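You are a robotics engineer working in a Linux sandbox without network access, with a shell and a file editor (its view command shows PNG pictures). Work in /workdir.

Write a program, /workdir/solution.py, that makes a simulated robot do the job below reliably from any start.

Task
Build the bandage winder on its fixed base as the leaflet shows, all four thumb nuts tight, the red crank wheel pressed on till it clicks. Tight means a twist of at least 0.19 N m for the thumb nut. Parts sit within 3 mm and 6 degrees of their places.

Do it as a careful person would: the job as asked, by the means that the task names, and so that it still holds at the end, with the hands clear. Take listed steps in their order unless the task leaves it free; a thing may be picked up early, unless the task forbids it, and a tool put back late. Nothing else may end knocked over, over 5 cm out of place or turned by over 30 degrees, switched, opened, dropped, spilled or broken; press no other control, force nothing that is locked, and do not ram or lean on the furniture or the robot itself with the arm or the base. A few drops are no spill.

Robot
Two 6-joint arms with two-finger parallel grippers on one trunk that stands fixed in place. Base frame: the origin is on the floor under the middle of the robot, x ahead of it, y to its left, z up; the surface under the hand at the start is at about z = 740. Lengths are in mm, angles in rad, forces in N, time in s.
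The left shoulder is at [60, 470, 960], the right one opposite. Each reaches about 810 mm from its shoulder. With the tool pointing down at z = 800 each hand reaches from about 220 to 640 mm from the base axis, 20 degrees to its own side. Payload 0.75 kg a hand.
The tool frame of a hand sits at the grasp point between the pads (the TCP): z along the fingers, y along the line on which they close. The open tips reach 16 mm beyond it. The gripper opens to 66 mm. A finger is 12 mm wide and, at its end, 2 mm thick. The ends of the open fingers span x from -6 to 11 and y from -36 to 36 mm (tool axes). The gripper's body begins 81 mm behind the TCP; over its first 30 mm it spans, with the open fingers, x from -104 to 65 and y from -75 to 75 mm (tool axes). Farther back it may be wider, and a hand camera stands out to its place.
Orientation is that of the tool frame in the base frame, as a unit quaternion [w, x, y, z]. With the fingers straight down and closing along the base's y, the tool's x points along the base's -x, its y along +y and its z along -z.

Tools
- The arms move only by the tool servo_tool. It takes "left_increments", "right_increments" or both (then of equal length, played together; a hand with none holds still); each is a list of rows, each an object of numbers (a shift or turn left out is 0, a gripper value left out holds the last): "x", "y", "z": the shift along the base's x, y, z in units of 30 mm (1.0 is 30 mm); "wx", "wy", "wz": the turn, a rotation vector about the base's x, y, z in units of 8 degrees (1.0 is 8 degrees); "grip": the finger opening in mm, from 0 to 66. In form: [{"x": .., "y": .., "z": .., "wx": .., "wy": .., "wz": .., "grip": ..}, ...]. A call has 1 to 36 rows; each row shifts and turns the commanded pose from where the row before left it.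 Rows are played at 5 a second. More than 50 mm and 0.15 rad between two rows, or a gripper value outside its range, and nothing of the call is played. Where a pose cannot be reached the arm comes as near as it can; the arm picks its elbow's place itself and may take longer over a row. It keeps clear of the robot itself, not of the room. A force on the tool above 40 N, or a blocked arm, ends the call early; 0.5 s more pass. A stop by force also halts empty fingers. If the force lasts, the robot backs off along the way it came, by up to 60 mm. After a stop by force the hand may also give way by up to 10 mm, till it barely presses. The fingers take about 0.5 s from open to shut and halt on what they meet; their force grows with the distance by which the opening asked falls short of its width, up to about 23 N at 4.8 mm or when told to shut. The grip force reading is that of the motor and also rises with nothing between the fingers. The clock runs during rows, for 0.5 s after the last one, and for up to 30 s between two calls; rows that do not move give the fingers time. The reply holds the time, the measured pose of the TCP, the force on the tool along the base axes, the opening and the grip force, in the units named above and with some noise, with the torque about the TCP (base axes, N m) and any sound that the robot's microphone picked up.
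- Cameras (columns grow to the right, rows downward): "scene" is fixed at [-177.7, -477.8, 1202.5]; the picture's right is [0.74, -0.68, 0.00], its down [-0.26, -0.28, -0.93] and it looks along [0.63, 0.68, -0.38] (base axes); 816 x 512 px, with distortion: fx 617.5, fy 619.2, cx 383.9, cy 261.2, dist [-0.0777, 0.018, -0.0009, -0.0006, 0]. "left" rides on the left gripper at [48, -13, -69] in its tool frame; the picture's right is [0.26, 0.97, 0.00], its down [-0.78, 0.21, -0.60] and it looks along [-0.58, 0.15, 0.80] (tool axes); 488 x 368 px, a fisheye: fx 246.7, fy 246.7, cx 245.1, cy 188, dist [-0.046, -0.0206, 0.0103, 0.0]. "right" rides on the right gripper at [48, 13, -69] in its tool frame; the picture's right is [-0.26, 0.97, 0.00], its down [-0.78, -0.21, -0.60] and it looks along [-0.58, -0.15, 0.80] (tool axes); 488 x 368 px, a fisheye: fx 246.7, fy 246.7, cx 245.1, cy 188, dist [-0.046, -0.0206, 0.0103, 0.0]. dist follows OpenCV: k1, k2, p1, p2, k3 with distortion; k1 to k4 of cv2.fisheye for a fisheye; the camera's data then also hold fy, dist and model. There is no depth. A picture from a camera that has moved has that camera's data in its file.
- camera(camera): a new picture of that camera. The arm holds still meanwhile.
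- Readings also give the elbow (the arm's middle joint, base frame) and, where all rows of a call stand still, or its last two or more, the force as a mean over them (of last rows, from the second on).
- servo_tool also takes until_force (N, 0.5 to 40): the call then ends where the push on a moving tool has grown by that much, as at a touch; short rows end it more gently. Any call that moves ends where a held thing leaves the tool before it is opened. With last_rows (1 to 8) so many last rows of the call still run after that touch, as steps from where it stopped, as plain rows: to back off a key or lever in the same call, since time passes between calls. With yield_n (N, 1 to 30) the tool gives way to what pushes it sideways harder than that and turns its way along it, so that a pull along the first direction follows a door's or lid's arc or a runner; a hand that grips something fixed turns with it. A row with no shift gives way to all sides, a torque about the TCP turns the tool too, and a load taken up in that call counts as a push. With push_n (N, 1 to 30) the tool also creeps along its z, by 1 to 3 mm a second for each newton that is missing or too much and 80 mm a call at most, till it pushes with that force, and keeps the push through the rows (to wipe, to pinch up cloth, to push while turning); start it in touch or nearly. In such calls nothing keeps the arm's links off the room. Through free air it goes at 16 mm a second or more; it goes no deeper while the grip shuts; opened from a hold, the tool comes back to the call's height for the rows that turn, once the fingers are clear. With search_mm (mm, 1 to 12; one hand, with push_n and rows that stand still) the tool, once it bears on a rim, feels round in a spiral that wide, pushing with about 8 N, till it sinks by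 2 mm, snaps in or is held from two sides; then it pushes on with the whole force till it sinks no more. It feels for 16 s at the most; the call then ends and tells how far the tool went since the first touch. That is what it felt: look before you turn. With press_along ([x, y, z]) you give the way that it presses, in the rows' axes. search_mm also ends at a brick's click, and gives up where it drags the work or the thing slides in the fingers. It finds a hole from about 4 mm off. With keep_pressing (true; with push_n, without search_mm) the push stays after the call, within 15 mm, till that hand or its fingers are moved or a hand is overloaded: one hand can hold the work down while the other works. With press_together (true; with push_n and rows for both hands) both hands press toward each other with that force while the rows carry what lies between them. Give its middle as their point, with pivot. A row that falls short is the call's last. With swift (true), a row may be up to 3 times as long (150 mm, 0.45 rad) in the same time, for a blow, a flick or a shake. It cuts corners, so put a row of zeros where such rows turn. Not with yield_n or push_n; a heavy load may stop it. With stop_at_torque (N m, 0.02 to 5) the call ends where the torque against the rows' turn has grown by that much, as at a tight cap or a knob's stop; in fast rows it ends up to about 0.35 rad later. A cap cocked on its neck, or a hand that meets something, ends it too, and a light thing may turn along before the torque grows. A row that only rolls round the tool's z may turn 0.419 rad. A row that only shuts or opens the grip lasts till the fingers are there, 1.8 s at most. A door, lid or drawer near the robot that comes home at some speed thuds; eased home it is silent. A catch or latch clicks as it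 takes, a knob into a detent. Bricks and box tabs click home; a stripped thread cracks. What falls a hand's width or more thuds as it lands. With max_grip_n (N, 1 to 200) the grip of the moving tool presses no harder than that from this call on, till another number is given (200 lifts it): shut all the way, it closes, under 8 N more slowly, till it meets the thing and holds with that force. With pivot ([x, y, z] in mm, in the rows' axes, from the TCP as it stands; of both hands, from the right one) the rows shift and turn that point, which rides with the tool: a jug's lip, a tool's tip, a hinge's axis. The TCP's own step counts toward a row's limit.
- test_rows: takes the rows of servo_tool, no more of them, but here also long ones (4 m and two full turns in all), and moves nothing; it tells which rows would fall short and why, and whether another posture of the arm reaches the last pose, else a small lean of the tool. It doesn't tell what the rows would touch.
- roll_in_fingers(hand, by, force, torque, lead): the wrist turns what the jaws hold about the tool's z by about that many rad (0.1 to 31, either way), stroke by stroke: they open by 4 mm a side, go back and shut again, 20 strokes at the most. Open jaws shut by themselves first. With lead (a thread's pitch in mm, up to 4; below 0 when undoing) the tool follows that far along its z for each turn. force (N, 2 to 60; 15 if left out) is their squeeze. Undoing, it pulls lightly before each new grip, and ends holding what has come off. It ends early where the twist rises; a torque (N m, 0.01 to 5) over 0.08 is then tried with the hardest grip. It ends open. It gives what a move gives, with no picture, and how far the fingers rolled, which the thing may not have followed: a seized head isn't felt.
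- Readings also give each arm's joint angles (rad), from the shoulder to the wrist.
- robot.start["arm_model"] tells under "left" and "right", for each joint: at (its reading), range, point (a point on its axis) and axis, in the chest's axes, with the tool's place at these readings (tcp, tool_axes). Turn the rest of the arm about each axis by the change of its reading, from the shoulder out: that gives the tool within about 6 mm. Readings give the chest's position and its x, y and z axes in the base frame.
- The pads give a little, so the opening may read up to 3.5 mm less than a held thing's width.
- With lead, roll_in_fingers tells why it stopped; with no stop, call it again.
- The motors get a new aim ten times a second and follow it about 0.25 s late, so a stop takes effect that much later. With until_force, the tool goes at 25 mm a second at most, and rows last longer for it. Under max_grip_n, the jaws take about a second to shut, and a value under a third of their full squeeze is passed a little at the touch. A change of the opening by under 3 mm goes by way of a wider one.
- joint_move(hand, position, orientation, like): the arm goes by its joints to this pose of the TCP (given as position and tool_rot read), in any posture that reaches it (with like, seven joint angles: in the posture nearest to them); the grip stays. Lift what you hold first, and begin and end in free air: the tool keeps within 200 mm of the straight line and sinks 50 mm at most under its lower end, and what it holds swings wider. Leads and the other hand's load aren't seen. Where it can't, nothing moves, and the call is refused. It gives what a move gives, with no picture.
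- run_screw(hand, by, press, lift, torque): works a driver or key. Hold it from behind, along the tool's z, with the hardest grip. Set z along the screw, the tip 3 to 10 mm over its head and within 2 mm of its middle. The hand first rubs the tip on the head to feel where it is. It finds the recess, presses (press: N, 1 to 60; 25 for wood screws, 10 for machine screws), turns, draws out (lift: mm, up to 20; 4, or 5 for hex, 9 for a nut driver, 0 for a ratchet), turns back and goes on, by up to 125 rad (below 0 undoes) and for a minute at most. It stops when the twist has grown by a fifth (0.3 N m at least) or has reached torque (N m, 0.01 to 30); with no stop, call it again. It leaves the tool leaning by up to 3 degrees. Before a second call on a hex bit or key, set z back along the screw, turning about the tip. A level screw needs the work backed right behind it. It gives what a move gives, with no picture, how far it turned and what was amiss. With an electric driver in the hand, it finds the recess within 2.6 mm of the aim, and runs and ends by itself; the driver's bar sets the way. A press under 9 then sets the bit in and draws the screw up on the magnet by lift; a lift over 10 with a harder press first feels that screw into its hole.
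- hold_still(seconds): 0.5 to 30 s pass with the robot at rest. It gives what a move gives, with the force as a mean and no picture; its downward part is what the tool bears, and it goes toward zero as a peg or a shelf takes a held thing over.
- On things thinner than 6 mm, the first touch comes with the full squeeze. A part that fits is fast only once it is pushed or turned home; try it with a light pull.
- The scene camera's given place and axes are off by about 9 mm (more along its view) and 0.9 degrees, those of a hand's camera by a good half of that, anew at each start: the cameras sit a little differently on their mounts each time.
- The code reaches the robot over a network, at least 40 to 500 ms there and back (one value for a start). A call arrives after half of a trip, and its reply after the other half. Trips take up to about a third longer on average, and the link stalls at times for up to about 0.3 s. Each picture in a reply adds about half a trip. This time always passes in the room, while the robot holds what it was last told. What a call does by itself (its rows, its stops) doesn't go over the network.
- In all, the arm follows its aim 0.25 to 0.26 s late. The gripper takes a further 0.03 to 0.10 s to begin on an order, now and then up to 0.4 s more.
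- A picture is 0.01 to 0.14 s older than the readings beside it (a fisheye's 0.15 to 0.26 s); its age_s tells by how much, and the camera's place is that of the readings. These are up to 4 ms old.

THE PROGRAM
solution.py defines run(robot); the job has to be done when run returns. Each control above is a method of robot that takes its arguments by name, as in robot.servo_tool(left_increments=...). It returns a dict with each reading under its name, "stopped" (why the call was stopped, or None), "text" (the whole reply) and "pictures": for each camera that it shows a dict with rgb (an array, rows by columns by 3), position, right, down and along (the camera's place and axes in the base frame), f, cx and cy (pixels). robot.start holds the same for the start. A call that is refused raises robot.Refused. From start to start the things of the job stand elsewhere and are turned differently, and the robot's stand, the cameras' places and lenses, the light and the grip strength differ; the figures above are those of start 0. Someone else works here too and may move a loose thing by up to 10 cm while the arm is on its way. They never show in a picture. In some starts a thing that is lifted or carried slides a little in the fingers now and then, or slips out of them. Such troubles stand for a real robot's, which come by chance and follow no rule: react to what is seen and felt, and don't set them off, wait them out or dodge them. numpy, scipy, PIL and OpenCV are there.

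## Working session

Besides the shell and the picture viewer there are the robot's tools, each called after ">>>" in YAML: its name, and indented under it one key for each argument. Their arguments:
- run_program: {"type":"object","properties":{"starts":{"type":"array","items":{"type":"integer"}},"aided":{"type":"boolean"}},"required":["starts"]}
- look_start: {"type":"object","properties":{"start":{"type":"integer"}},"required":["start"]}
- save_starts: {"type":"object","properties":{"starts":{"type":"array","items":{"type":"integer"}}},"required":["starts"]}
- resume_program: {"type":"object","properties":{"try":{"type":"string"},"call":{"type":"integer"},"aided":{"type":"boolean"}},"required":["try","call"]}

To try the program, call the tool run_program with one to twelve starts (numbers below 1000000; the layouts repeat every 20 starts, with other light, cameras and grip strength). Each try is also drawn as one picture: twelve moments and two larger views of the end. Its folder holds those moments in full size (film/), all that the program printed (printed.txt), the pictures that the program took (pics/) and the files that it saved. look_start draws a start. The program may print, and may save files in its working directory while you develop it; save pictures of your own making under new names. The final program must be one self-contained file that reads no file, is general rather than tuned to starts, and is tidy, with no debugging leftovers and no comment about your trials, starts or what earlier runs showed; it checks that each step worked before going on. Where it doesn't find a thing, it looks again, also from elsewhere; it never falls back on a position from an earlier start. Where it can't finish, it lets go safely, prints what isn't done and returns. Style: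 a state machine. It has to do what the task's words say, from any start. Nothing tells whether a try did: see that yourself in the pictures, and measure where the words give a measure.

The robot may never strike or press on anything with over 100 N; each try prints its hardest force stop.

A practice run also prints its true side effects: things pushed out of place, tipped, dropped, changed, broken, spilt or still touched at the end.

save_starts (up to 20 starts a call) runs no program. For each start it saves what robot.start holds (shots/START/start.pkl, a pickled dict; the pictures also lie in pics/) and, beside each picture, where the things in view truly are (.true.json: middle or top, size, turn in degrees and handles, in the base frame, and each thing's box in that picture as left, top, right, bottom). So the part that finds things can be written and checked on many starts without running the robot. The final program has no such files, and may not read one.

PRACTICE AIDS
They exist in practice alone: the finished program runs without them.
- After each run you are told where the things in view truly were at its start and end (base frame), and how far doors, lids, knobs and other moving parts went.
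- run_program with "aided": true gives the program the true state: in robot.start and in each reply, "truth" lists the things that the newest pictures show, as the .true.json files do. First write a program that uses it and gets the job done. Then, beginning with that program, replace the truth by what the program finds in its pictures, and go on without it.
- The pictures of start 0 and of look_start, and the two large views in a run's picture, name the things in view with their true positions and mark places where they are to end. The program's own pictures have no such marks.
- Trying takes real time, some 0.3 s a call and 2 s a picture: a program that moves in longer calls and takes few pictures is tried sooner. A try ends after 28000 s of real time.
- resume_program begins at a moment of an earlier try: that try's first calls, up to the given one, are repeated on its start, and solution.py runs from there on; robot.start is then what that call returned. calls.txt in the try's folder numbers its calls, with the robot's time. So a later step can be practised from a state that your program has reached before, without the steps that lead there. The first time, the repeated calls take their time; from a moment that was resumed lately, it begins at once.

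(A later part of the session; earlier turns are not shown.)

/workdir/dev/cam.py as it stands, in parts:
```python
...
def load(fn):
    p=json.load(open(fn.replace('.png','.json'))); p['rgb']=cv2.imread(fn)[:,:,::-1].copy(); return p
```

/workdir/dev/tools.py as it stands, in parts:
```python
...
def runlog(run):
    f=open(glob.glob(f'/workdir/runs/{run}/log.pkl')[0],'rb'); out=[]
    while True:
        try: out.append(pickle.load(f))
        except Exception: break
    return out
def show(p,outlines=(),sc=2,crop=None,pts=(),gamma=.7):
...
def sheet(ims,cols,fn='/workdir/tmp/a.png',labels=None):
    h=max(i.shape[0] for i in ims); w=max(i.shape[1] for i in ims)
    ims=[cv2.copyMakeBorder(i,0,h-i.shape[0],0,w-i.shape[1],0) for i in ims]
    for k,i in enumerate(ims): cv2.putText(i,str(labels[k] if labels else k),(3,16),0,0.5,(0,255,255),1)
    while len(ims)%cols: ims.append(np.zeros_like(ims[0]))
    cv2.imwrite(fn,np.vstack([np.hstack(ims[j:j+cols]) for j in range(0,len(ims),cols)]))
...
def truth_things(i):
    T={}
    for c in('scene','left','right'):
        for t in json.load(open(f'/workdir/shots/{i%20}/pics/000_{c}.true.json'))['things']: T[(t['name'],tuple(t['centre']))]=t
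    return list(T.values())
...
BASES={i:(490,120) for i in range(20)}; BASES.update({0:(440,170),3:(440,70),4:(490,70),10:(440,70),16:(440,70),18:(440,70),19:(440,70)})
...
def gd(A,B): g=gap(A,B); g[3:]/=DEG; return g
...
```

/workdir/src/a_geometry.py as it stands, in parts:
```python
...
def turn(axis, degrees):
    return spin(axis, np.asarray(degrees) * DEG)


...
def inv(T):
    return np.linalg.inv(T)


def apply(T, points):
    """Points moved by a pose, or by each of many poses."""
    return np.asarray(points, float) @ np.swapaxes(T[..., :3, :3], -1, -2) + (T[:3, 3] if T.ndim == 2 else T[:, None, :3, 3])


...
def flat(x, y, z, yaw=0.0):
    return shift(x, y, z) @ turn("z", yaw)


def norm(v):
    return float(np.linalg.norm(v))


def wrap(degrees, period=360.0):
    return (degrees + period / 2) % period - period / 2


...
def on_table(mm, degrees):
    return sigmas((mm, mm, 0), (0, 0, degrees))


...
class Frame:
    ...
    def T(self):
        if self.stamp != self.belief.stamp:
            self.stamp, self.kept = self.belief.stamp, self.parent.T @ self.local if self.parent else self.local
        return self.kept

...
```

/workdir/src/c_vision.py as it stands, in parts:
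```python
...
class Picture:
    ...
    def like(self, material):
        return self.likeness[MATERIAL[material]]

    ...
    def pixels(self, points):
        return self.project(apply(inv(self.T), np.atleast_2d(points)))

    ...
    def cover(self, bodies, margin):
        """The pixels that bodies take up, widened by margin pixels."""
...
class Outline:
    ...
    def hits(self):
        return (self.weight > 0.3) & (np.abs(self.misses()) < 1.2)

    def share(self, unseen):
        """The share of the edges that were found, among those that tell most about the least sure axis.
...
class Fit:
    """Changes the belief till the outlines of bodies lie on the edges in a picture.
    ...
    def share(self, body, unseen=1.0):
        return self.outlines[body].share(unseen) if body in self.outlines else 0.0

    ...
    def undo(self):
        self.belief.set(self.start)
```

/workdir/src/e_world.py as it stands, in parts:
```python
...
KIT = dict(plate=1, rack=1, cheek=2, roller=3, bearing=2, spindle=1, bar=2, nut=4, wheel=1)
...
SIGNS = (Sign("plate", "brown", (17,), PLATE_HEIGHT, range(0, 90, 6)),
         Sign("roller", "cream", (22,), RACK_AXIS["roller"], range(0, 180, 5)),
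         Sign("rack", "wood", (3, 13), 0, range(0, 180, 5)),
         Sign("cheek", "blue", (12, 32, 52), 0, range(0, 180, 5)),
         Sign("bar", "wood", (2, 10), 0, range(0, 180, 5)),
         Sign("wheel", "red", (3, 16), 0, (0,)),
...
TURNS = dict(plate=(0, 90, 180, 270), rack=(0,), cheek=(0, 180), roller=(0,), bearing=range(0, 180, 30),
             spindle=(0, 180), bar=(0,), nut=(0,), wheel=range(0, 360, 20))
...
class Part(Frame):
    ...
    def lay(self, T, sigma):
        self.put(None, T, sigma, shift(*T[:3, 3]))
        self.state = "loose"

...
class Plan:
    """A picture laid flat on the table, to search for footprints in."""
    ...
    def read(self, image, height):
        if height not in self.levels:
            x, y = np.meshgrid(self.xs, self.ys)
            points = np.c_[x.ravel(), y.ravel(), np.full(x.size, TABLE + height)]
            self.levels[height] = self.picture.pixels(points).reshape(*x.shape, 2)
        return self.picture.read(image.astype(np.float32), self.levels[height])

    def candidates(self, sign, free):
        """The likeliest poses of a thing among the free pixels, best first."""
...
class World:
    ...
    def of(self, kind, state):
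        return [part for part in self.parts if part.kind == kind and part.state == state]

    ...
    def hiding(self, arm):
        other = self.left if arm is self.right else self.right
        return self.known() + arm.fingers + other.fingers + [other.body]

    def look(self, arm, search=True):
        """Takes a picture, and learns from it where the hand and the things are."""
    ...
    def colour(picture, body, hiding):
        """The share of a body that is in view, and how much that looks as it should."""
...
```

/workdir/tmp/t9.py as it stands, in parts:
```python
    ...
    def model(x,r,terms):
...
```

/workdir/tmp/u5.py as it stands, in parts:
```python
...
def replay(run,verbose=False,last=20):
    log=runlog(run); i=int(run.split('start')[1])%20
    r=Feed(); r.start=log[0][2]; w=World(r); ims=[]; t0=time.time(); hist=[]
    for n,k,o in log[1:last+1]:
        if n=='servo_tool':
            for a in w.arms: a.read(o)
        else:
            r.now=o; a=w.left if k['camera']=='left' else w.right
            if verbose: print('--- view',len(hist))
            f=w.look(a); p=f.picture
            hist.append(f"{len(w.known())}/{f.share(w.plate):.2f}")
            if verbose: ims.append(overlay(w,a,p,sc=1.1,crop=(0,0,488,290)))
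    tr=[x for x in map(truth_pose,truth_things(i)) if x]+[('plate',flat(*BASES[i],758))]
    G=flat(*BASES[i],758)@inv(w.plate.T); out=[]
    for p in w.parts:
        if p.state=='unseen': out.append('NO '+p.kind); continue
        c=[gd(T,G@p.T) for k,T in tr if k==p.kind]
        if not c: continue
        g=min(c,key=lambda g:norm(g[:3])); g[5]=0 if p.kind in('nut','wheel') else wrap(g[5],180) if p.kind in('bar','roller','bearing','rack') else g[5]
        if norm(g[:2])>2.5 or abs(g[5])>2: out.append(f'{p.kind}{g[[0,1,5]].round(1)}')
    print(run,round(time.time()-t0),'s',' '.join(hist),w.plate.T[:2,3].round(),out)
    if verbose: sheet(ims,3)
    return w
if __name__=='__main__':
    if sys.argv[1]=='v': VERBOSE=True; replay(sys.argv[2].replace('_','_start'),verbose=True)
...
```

```bash
cd /workdir; echo "BASES[12]=(540,70)" >> dev/tools.py; cat > tmp/u6.py <<'E'
# statistics of identification: every candidate in every view, with a calibration from a first pass
exec(open('/workdir/tmp/u5.py').read().split("if __name__")[0])
import io,contextlib
out=[]
for run in sys.argv[2:]:
    run=run.replace('_','_start'); i=int(run.split('start')[1])%20; last=20 if run[:3]!='007' else 22
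    with contextlib.redirect_stdout(io.StringIO()): w=replay(run,last=last)
    G=flat(*BASES[i],758)@inv(w.plate.T); tr=[x for x in map(truth_pose,truth_things(i)) if x]
    r=w.left.robot
    for p in w.parts[1:]: p.state='unseen'
    for j,(n,k,o) in enumerate(runlog(run)[1:last+1]):
        if n=='servo_tool':
            for a in w.arms: a.read(o)
            continue
        r.now=o; a=w.left if k['camera']=='left' else w.right
        pic=w.look(a,False).picture; plan=Plan(pic); hid=w.hiding(a); free=pic.valid&~pic.cover(hid,1)
        for sign in SIGNS[1:]:
            part=w.of(sign.kind,'unseen')[0]
            for T0 in plan.candidates(sign,free)[:KIT[sign.kind]+2]:
                res=[]
                for yaw in list(TURNS[sign.kind])[::3 if sign.kind=='wheel' else 1]:
                    part.lay(T0@turn('z',yaw),on_table(4,4 if len(sign.yaws)>1 else 12)); f=Fit(pic,[part],hid,10)
                    sh,co=w.colour(pic,part,hid); ol=f.outlines.get(part)
                    ring=pic.cover([part],5)&~pic.cover([part],2)&~pic.cover(hid,2)&pic.valid
                    halo=float(pic.like(sign.material)[ring].sum()/(ring.sum()+1))
                    c=[gd(T,G@part.T) for kk,T in tr if kk==sign.kind]
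                    g=min(c,key=lambda g:norm(g[:3])) if c else np.full(6,np.nan); g[5]=0 if sign.kind in('nut','wheel') else wrap(g[5],180) if sign.kind!='cheek' else g[5]
                    c=pic.pixels(apply(part.T,part.model.middle))[0]; h=60 if sign.kind in('rack','cheek','bar','roller') else 24
                    res.append(dict(run=run,n=j+1,kind=sign.kind,share=f.share(part,0),plain=ol.hits.mean() if ol else 0,shown=sh,colour=co,halo=halo,dist=norm(part.T[:3,3]-pic.T[:3,3]),err=norm(g[:2]),yaw=abs(g[5]),im=show(pic,[ol] if ol else [],sc=100/h,crop=(c[0]-h,c[1]-h*.8,c[0]+h,c[1]+h*.8))))
                    f.undo()
                part.state='unseen'; out.append(max(res,key=lambda r:r['share']))
pickle.dump(out,open(sys.argv[1],'wb'))
E
(OMP_NUM_THREADS=1 python tmp/u6.py tmp/s1.pkl 008_10 008_11 008_12 008_13 007_0 007_1 007_2 &  OMP_NUM_THREADS=1 python tmp/u6.py tmp/s2.pkl 007_3 007_4 007_5 007_6 007_7 007_8 007_9; wait); cat > tmp/u7.py <<'E'
exec(open('/workdir/dev/tools.py').read())
D=pickle.load(open('tmp/s1.pkl','rb'))+pickle.load(open('tmp/s2.pkl','rb'))
ims=[];lab=[]
for k in ('rack','roller','cheek','bar','bearing','nut','wheel'):
    d=[r for r in D if r['kind']==k and r['shown']>.55]
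    good=[r for r in d if r['err']<7 and r['yaw']<8]; bad=[r for r in d if not(r['err']<7 and r['yaw']<8)]
    print(k,len(good),len(bad))
    for f in ('share','plain','colour','halo'): print('   ',f,np.percentile([r[f] for r in good],[5,20,50,80,95]),np.percentile([r[f] for r in bad],[5,20,50,80,95]) if bad else '')
    for r in sorted(bad,key=lambda r:-r['share'])[:4]+sorted(good,key=lambda r:r['share'])[len(good)//8:][:4]:
        ims.append(r['im']); lab.append(f"{r['share']:.2f} c{r['colour']:.2f} h{r['halo']:.2f} {r['err']:.0f}/{r['yaw']:.0f}")
    while len(ims)%8: ims.append(ims[-1]*0); lab.append('')
sheet(ims,8,labels=lab)
E
python tmp/u7.py
```

```text
rack 16 11
    share [0.29 0.31 0.36 0.44 0.51] [0.23 0.26 0.35 0.43 0.49]
    plain [0.37 0.44 0.48 0.54 0.57] [0.33 0.35 0.42 0.47 0.57]
    colour [0.47 0.48 0.5  0.55 0.59] [0.44 0.49 0.5  0.55 0.6 ]
    halo [0.   0.   0.01 0.03 0.03] [0.   0.   0.01 0.02 0.03]
roller 93 32
    share [0.42 0.52 0.79 0.91 0.95] [0.   0.   0.09 0.26 0.39]
    plain [0.77 0.82 0.92 0.96 0.99] [0.24 0.34 0.45 0.56 0.63]
    colour [0.52 0.65 0.73 0.81 0.87] [0.3  0.39 0.53 0.65 0.7 ]
    halo [0.   0.   0.   0.04 0.08] [0.   0.   0.01 0.05 0.33]
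cheek 59 77
    share [0.78 0.85 0.88 0.94 0.98] [0.11 0.14 0.21 0.34 0.56]
    plain [0.87 0.91 0.93 0.97 0.99] [0.15 0.2  0.3  0.46 0.65]
    colour [0.77 0.84 0.91 0.96 0.98] [0.46 0.52 0.69 0.79 0.87]
    halo [0.   0.   0.   0.   0.03] [0.   0.01 0.12 0.27 0.44]
bar 60 87
    share [0.52 0.7  0.75 0.9  0.98] [0.   0.   0.19 0.39 0.54]
    plain [0.66 0.75 0.85 0.97 1.  ] [0.24 0.34 0.44 0.58 0.7 ]
    colour [0.6  0.67 0.72 0.75 0.83] [0.33 0.44 0.6  0.82 0.89]
    halo [0. 0. 0. 0. 0.] [0.   0.   0.04 0.1  0.33]
bearing 78 63
    share [0.33 0.39 0.51 0.68 0.79] [0.25 0.31 0.42 0.52 0.56]
    plain [0.42 0.49 0.6  0.72 0.82] [0.28 0.35 0.46 0.57 0.61]
    colour [0.39 0.49 0.59 0.68 0.73] [0.42 0.46 0.82 0.99 1.  ]
    halo [0. 0. 0. 0. 0.] [0.03 0.08 0.28 0.45 0.55]
nut 195 172
    share [0.67 0.76 0.85 0.9  0.91] [0.01 0.04 0.11 0.25 0.34]
    plain [0.76 0.83 0.9  0.94 0.95] [0.09 0.15 0.22 0.33 0.41]
    colour [0.6  0.68 0.75 0.83 0.9 ] [0.34 0.52 0.76 0.91 0.98]
    halo [0. 0. 0. 0. 0.] [0.07 0.18 0.39 0.58 0.75]
wheel 44 0
    share [0.45 0.5  0.6  0.67 0.77] 
    plain [0.49 0.57 0.63 0.71 0.84] 
    colour [0.55 0.61 0.65 0.7  0.74] 
    halo [0. 0. 0. 0. 0.] 
```

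View /workdir/tmp/a.png

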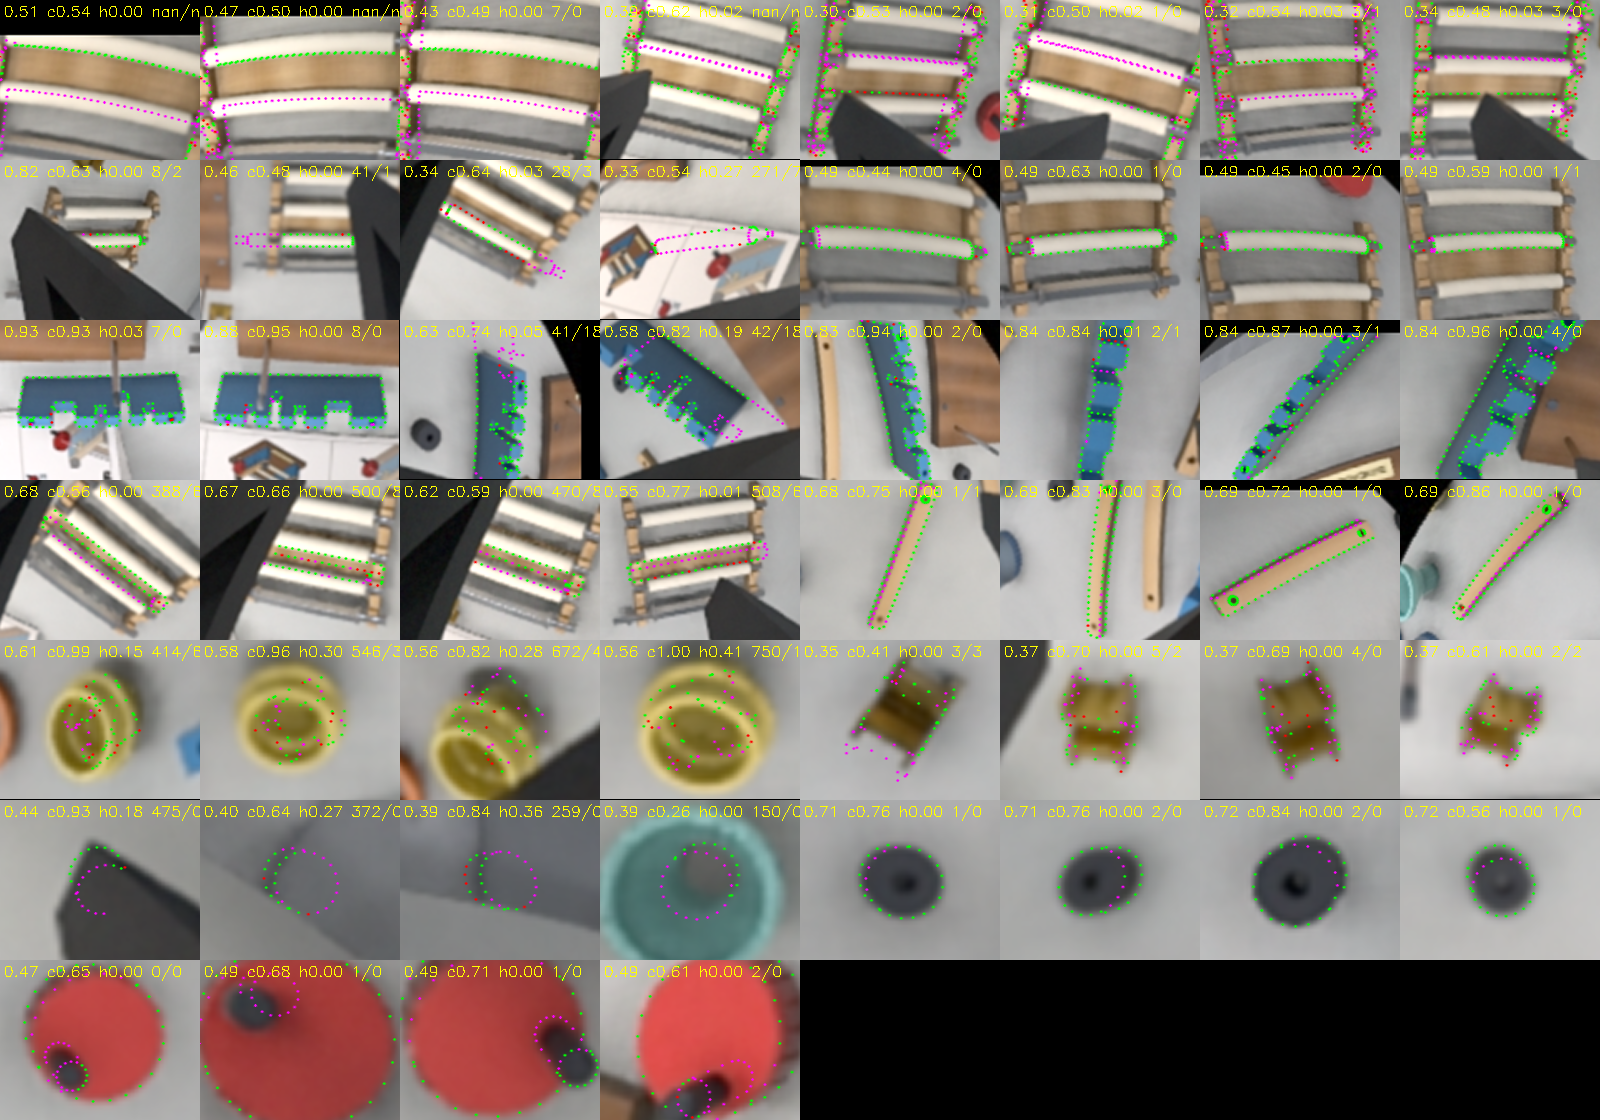

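```bash
cd /workdir && wc -l src/*.py dev/*.py && cat src/a_geometry.py src/b_models.py
```

```text
  276 src/a_geometry.py
   83 src/b_models.py
  273 src/c_vision.py
  250 src/d_arm.py
  265 src/e_world.py
  149 src/f_plan.py
  144 src/g_job.py
   13 dev/base.py
   26 dev/cam.py
   11 dev/crop.py
   11 dev/e1.py
   36 dev/e2.py
   29 dev/e3.py
   41 dev/harness.py
   31 dev/lib0.py
   22 dev/lib1.py
   10 dev/mont.py
   44 dev/shapes.py
   85 dev/tools.py
   17 dev/x1.py
   23 dev/x2.py
   17 dev/x3.py
   14 dev/x4.py
   24 dev/x5.py
 1894 total
"""Builds the bandage winder on its fixed base with two soft arms and their hand cameras.

Lengths are in mm.  A pose is a 4 x 4 matrix.  The motors' readings miss the true hand by several
degrees, so every step is steered by fitting solid models of the parts to the hand pictures.
"""
import functools
import itertools
from collections import namedtuple
from types import SimpleNamespace

import cv2
import numpy as np
from scipy.ndimage import find_objects
from scipy.spatial import ConvexHull
from scipy.spatial.transform import Rotation

# ---------------------------------------------------------------------------------------------
# Poses
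# ---------------------------------------------------------------------------------------------
DEG = np.pi / 180


def pose(position=(0, 0, 0), rotation=None):
    T = np.eye(4)
    T[:3, 3] = position
    if rotation is not None:
        T[:3, :3] = rotation
    return T


def shift(x=0.0, y=0.0, z=0.0):
    return pose((x, y, z))


def rotation(vector):
    return cv2.Rodrigues(np.asarray(vector, float))[0]


def rotation_vector(R):
    return Rotation.from_matrix(R[:3, :3]).as_rotvec()


def spin(axis, angles):
    """The turn about an axis by an angle in rad, or one turn for each of many angles."""
    i, j = (("xyz".index(axis) + k) % 3 for k in (1, 2))
    T = np.tile(np.eye(4), np.shape(angles) + (1, 1))
    T[..., i, i] = T[..., j, j] = np.cos(angles)
    T[..., j, i], T[..., i, j] = np.sin(angles), -np.sin(angles)
    return T


def turn(axis, degrees):
    return spin(axis, np.asarray(degrees) * DEG)


def twist(x):
    """The pose of a small motion: a shift x[:3] and a rotation vector x[3:]."""
    return pose(x[:3], rotation(x[3:6]))


def adjoint(T):
    """Takes a twist in the frame T to the outer frame."""
    R, (x, y, z) = T[:3, :3], T[:3, 3]
    return np.block([[R, np.array([[0, -z, y], [z, 0, -x], [-y, x, 0]]) @ R], [np.zeros((3, 3)), R]])


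def inv(T):
    return np.linalg.inv(T)


def apply(T, points):
    """Points moved by a pose, or by each of many poses."""
    return np.asarray(points, float) @ np.swapaxes(T[..., :3, :3], -1, -2) + (T[:3, 3] if T.ndim == 2 else T[:, None, :3, 3])


def gap(A, B):
    """What takes A to B: the shift of the origin and the rotation vector, both in outer axes."""
    return np.r_[B[:3, 3] - A[:3, 3], rotation_vector(B[:3, :3] @ A[:3, :3].T)]


def moved(T, step):
    """The inverse of gap: moved(A, gap(A, B)) is B."""
    return pose(T[:3, 3] + step[:3], rotation(step[3:]) @ T[:3, :3])


def heading(T):
    return np.arctan2(T[1, 0], T[0, 0]) / DEG


def flat(x, y, z, yaw=0.0):
    return shift(x, y, z) @ turn("z", yaw)


def norm(v):
    return float(np.linalg.norm(v))


def wrap(degrees, period=360.0):
    return (degrees + period / 2) % period - period / 2


def ramp(x, low, high):
    """0 at low, 1 at high."""
    return np.clip((x - low) / (high - low), 0, 1)


def sigmas(mm, degrees):
    """Standard deviations of a twist."""
    return np.r_[np.ones(3) * mm, np.ones(3) * np.asarray(degrees) * DEG]


def on_table(mm, degrees):
    return sigmas((mm, mm, 0), (0, 0, degrees))


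DOWN = turn("y", 180)       # the tool pointing down, its camera toward the robot


# ---------------------------------------------------------------------------------------------
# Solid models: unions of convex solids, each of one material
# ---------------------------------------------------------------------------------------------
MATERIALS = ("other", "brown", "label", "steel", "blue", "wood", "brass", "cream", "red", "black",
             "finger", "hole")
MATERIAL = {name: i for i, name in enumerate(MATERIALS)}
GLOSSY = [MATERIAL[name] for name in ("brown", "blue", "wood")]     # these mirror at a glancing angle


class Solid:
    def __init__(self, points, material):
        self.points = np.asarray(points, float)
        self.material = MATERIAL[material]
        hull = ConvexHull(self.points)
        self.planes = hull.equations[np.unique(hull.equations.round(5) + 0.0, axis=0, return_index=True)[1]]
        edges, faces = [], []
        for i, (corners, neighbours) in enumerate(zip(hull.simplices, hull.neighbors)):
            for k, j in enumerate(neighbours):
                if j > i and hull.equations[i, :3] @ hull.equations[j, :3] < 0.9999:
                    edges.append(np.delete(corners, k))
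                    faces.append(hull.equations[[i, j]])
        self.edges, self.faces = np.array(edges), np.array(faces)
        self.triangles = self.points[hull.simplices]

    def skin(self, spacing):
        """Points all over the surface."""
        points = [self.points]
        for corners in self.triangles:
            n = int(np.linalg.norm(corners - np.roll(corners, 1, axis=0), axis=1).max() / spacing) + 1
            points.append(np.array([(i, j, n - i - j) for i in range(n + 1) for j in range(n + 1 - i)]) @ corners / n)
        return np.vstack(points)


def box(xs, ys, zs, material):
    return Solid(list(itertools.product(xs, ys, zs)), material)


def rod(axis, span, radius, material, at=(0, 0), sides=16):
    """A prism along an axis; at is its middle in the two other axes, radius may differ by end."""
    angles = (np.arange(sides) + 0.5) * 2 * np.pi / sides
    ring = np.c_[np.cos(angles), np.sin(angles)] * 2 / (1 + np.cos(np.pi / sides))
    ends = zip(span, np.ones(2) * radius)
    return Solid(np.vstack([np.insert(ring * r + at, "xyz".index(axis), s, axis=1) for s, r in ends]), material)


class Model:
    def __init__(self, *solids):
        self.solids = solids
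        first = np.cumsum([0] + [len(s.points) for s in solids])
        self.points = np.vstack([s.points for s in solids])
        self.edges = np.vstack([s.edges + k for s, k in zip(solids, first)])
        self.faces = np.vstack([s.faces for s in solids])
        self.edge_material = np.concatenate([[s.material] * len(s.edges) for s in solids])
        self.sharp = np.sum(self.faces[:, 0, :3] * self.faces[:, 1, :3], axis=1) < 0.6
        self.middles = np.array([s.points.mean(axis=0) for s in solids])
        self.radii = np.array([np.linalg.norm(s.points - m, axis=1).max() for s, m in zip(solids, self.middles)])
        self.middle = (self.points.min(axis=0) + self.points.max(axis=0)) / 2
        self.radius = np.linalg.norm(self.points - self.middle, axis=1).max()
        skin = np.vstack([s.skin(7) for s in solids])
        self.skin = skin[np.unique(np.rint(skin / 6), axis=0, return_index=True)[1]]

    def cast(self, origin, rays):
        """Distance, material and normal where rays from origin (model axes) first meet the model."""
        depth = np.full(len(rays), np.inf)
        material = np.zeros(len(rays), int)
        normal = np.zeros((len(rays), 3))
        to_middle = self.middles - origin
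        near = np.sum(to_middle ** 2, axis=1) - (rays @ to_middle.T) ** 2 < self.radii ** 2
        for solid, chosen in zip(self.solids, near.T):
            index = np.flatnonzero(chosen)
            if not len(index):
                continue
            slope = rays[index] @ solid.planes[:, :3].T
            t = -(solid.planes[:, :3] @ origin + solid.planes[:, 3]) / np.where(slope == 0, 1e-12, slope)
            entering = np.where(slope < 0, t, -np.inf)
            face = entering.argmax(axis=1)
            enter = entering.max(axis=1)
            hit = (enter < np.where(slope >= 0, t, np.inf).min(axis=1)) & (enter > 0) & (enter < depth[index])
            index = index[hit]
            depth[index], material[index], normal[index] = enter[hit], solid.material, solid.planes[face[hit], :3]
        return depth, material, normal


# ---------------------------------------------------------------------------------------------
# What is believed of all poses: a Kalman filter over a tree of frames
# ---------------------------------------------------------------------------------------------
class Belief:
    """Unknowns of unit scale with their covariance.  Each Frame owns six of them."""

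    def __init__(self):
        self.x, self.P, self.stamp = np.zeros(0), np.zeros((0, 0)), 0

    def claim(self):
        count = len(self.x)
        self.x, self.P = np.pad(self.x, (0, 6)), np.pad(self.P, (0, 6))
        self.P[count:, count:] = np.eye(6)
        return slice(count, count + 6)

    def set(self, x):
        self.x = x
        self.stamp += 1

    def forget(self, slots, keep=0.0):
        factor = np.ones(len(self.x))
        factor[slots] = keep
        self.P = self.P * np.outer(factor, factor) + np.diag(1 - factor ** 2)
        self.set(self.x * factor)

    def align(self, a, b):
        """Makes the likeliest change that brings two frames together."""
        start = self.x
        for _ in range(4):
            slopes = adjoint(inv(shift(*a.T[:3, 3]))) @ (a.slopes() - b.slopes())
            gain = self.P @ slopes.T @ inv(slopes @ self.P @ slopes.T + np.diag(sigmas(0.2, 0.1) ** 2))
            self.set(start + gain @ (gap(a.T, b.T) + slopes @ (self.x - start)))


class Frame:
    """A pose in a parent frame, uncertain by a twist; with a model, it is a body."""

    def __init__(self, belief, model=None):
        self.belief, self.model, self.slots = belief, model, belief.claim()
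        self.put(None, np.eye(4))

    def put(self, parent, T, sigma=np.zeros(6), about=None):
        """Sets the pose anew.  The twist acts in the frame about, which is T if left out."""
        self.parent, self.sigma, self.about = parent, sigma, T if about is None else about
        self.rest, self.stamp = inv(self.about) @ T, None
        self.belief.forget(self.slots)
        return self

    @property
    def offset(self):
        return self.belief.x[self.slots] * self.sigma

    @property
    def local(self):
        return self.about @ twist(self.offset) @ self.rest

    @property
    def T(self):
        if self.stamp != self.belief.stamp:
            self.stamp, self.kept = self.belief.stamp, self.parent.T @ self.local if self.parent else self.local
        return self.kept

    def own_slopes(self):
        return adjoint(self.T @ inv(self.rest))

    def slopes(self):
        """The twist of this frame, about the base frame's origin, for each unknown."""
        slopes = self.parent.slopes() if self.parent else np.zeros((6, len(self.belief.x)))
        slopes[:, self.slots] = self.own_slopes() * self.sigma
        return slopes

    def spread(self):
        """Standard deviations of the origin and of the turn."""
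        slopes = adjoint(inv(shift(*self.T[:3, 3]))) @ self.slopes()
        return np.sqrt(np.abs(np.sum(slopes @ self.belief.P * slopes, axis=1)))


# ---------------------------------------------------------------------------------------------
# The kit.  Origins lie in the middle of the underside; rollers and spindle have theirs on the axis.
# ---------------------------------------------------------------------------------------------
TABLE = 740.0
PLATE_HEIGHT = 18.0
STUD_PLACE, STUD_HEIGHT = 70.0, 77.5
CHEEK_HEIGHT, BAR_HEIGHT, NUT_HEIGHT = 56.0, 12.0, 16.0
ROLLER_SLOTS = ((-24.0, 24.0), (-48.0, 42.0), (0.0, 42.0))      # x and floor, in the leaflet's order
NOTCH_X, NOTCH_FLOOR = 37.0, 36.0
SPINDLE_HEIGHT, SPINDLE_TIP, SPINDLE_STOP = 49.0, -103.7, -88.0
WHEEL_THICKNESS = 19.0
RACK_NOTCHES, RACK_AXIS = (-60.0, -20.0, 20.0, 60.0), dict(roller=20.0, spindle=21.0)
BOTH = (-1, 1)
PAD = np.array([3.8, 0.0, 10.0])        # in the tool's axes, the middle of the patch that the fingers touch with


def holes(top):
    return [rod("z", (top - 1, top + 0.1), 3.35, "hole", (a * STUD_PLACE, 0), 12) for a in BOTH]


def cheek_solids():
    xs = (-82.9, -52.7, -43.3, -28.7, -19.3, -4.7, 4.7, 25.2, 48.8, 82.9)
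    tops = (55.9, 41.9, 55.9, 23.9, 55.9, 41.9, 55.9, 35.9, 55.9)
    return [box((a, b), (-7.87, 7.87), (0.1, top), "blue") for a, b, top in zip(xs, xs[1:], tops)] + holes(55.9)


def bearing_solids():
    yield box((-11, 11), (-11.4, 11.4), (0.1, 8), "brass")
    for a in BOTH:
        yield box((a * 5.5, a * 11), (-11.4, 11.4), (0.1, 19.2), "brass")
        for b in BOTH:
            yield box((a * 5.5, a * 15.9), (b * 8.5, b * 11.4), (0.1, 19.2), "brass")


def rack_solids():
    yield box((-17, 17), (-70, 70), (0, 3), "wood")
    for b in BOTH:
        ys = (b * 65.2, b * 74.8)
        yield box((-74.7, 74.7), ys, (0, 15.7), "wood")
        for x, a in itertools.product(RACK_NOTCHES, BOTH):
            yield box((x + a * 6, x + a * 11.8), ys, (15, 21.7), "wood")


def finger_solids(s):
    waist = [(15, s * 4.3, -30), (-16.7, s * 4.3, -30), (18.6, s * 20.8, -30), (-9, s * 20.8, -30)]
    root = [(26, s * 6, -38), (26, s * 40, -38), (31, s * 9, -55), (31, s * 42, -55), (-27, s * 7, -47),
            (24, s * 8, -81), (-34, s * 8, -81), (24, s * 42, -81), (-25, s * 42, -81)]
    tip = [(x, y, 16) for x in (9.3, -0.6) for y in (0, s * 1.7)]
    return Solid(tip + waist, "finger"), Solid(waist + root, "finger")


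def gripper_solids(s):
    yield box((-22, 20), (-55, 55), (-95, -72), "finger")
    yield box((-27, 20), (-26, 26), (-128, -93), "finger")
    yield box((-28, 28), (-28, 28), (-215, -128), "finger")
    yield box((43, 65), (s * 6, s * 24), (-89, -67), "finger")
    yield box((20, 45), (s * 10, s * 20), (-86, -78), "finger")
    for corners in (((-95, -94), (-105, -116), (-60, -136), (-49, -112)), ((-25, -108), (-55, -116), (-55, -134), (-25, -130))):
        yield Solid([(x, b * 22, z) for x, z in corners for b in BOTH], "finger")


PLATE = Model(box((-94.75, 94.75), (-99.75, 99.75), (0.5 - PLATE_HEIGHT, 0), "brown"),
              box((-89.2, -70.9), (-50.2, 50.2), (-1, 0.2), "label"),
              *[rod("z", (-1, 0.3), 3.85, "steel", (a * 45.4, b * 90.6), 12) for a in BOTH for b in BOTH],
              *[rod("z", (0, STUD_HEIGHT - 0.5), 2.9, "steel", (a * STUD_PLACE, b * STUD_PLACE), 12)
                for a in BOTH for b in BOTH])
FINGERS = {s: Model(*finger_solids(s)) for s in BOTH}
GRIPPER = {"left": Model(*gripper_solids(-1)), "right": Model(*gripper_solids(1))}
MODELS = dict(
    plate=PLATE,
    rack=Model(*rack_solids()),
    cheek=Model(*cheek_solids()),
    bar=Model(box((-82.9, 82.9), (-7.9, 7.9), (0.1, 11.95), "wood"), *holes(11.95)),
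    bearing=Model(*bearing_solids()),
    nut=Model(rod("z", (0.1, 15.85), 12.3, "black", sides=20)),
    roller=Model(rod("y", (-60, 60), 6.9, "cream"), rod("y", (-76.9, 76.9), 3.85, "steel")),
    spindle=Model(rod("y", (-54.5, 54.5), 7.3, "steel"), rod("y", (-84.5, 83.6), 5, "steel"),
                  *[rod("y", (a * 54.5, a * 57.5), 8.8, "steel") for a in BOTH],
                  rod("y", (-84.5, SPINDLE_STOP), 6.85, "steel"), rod("y", (SPINDLE_STOP, SPINDLE_TIP), 3.8, "steel")),
    wheel=Model(rod("z", (0.1, WHEEL_THICKNESS), 25.9, "red", sides=24),
                rod("z", (WHEEL_THICKNESS - 1, 44), 5.6, "black", (16.8, 0))))
```

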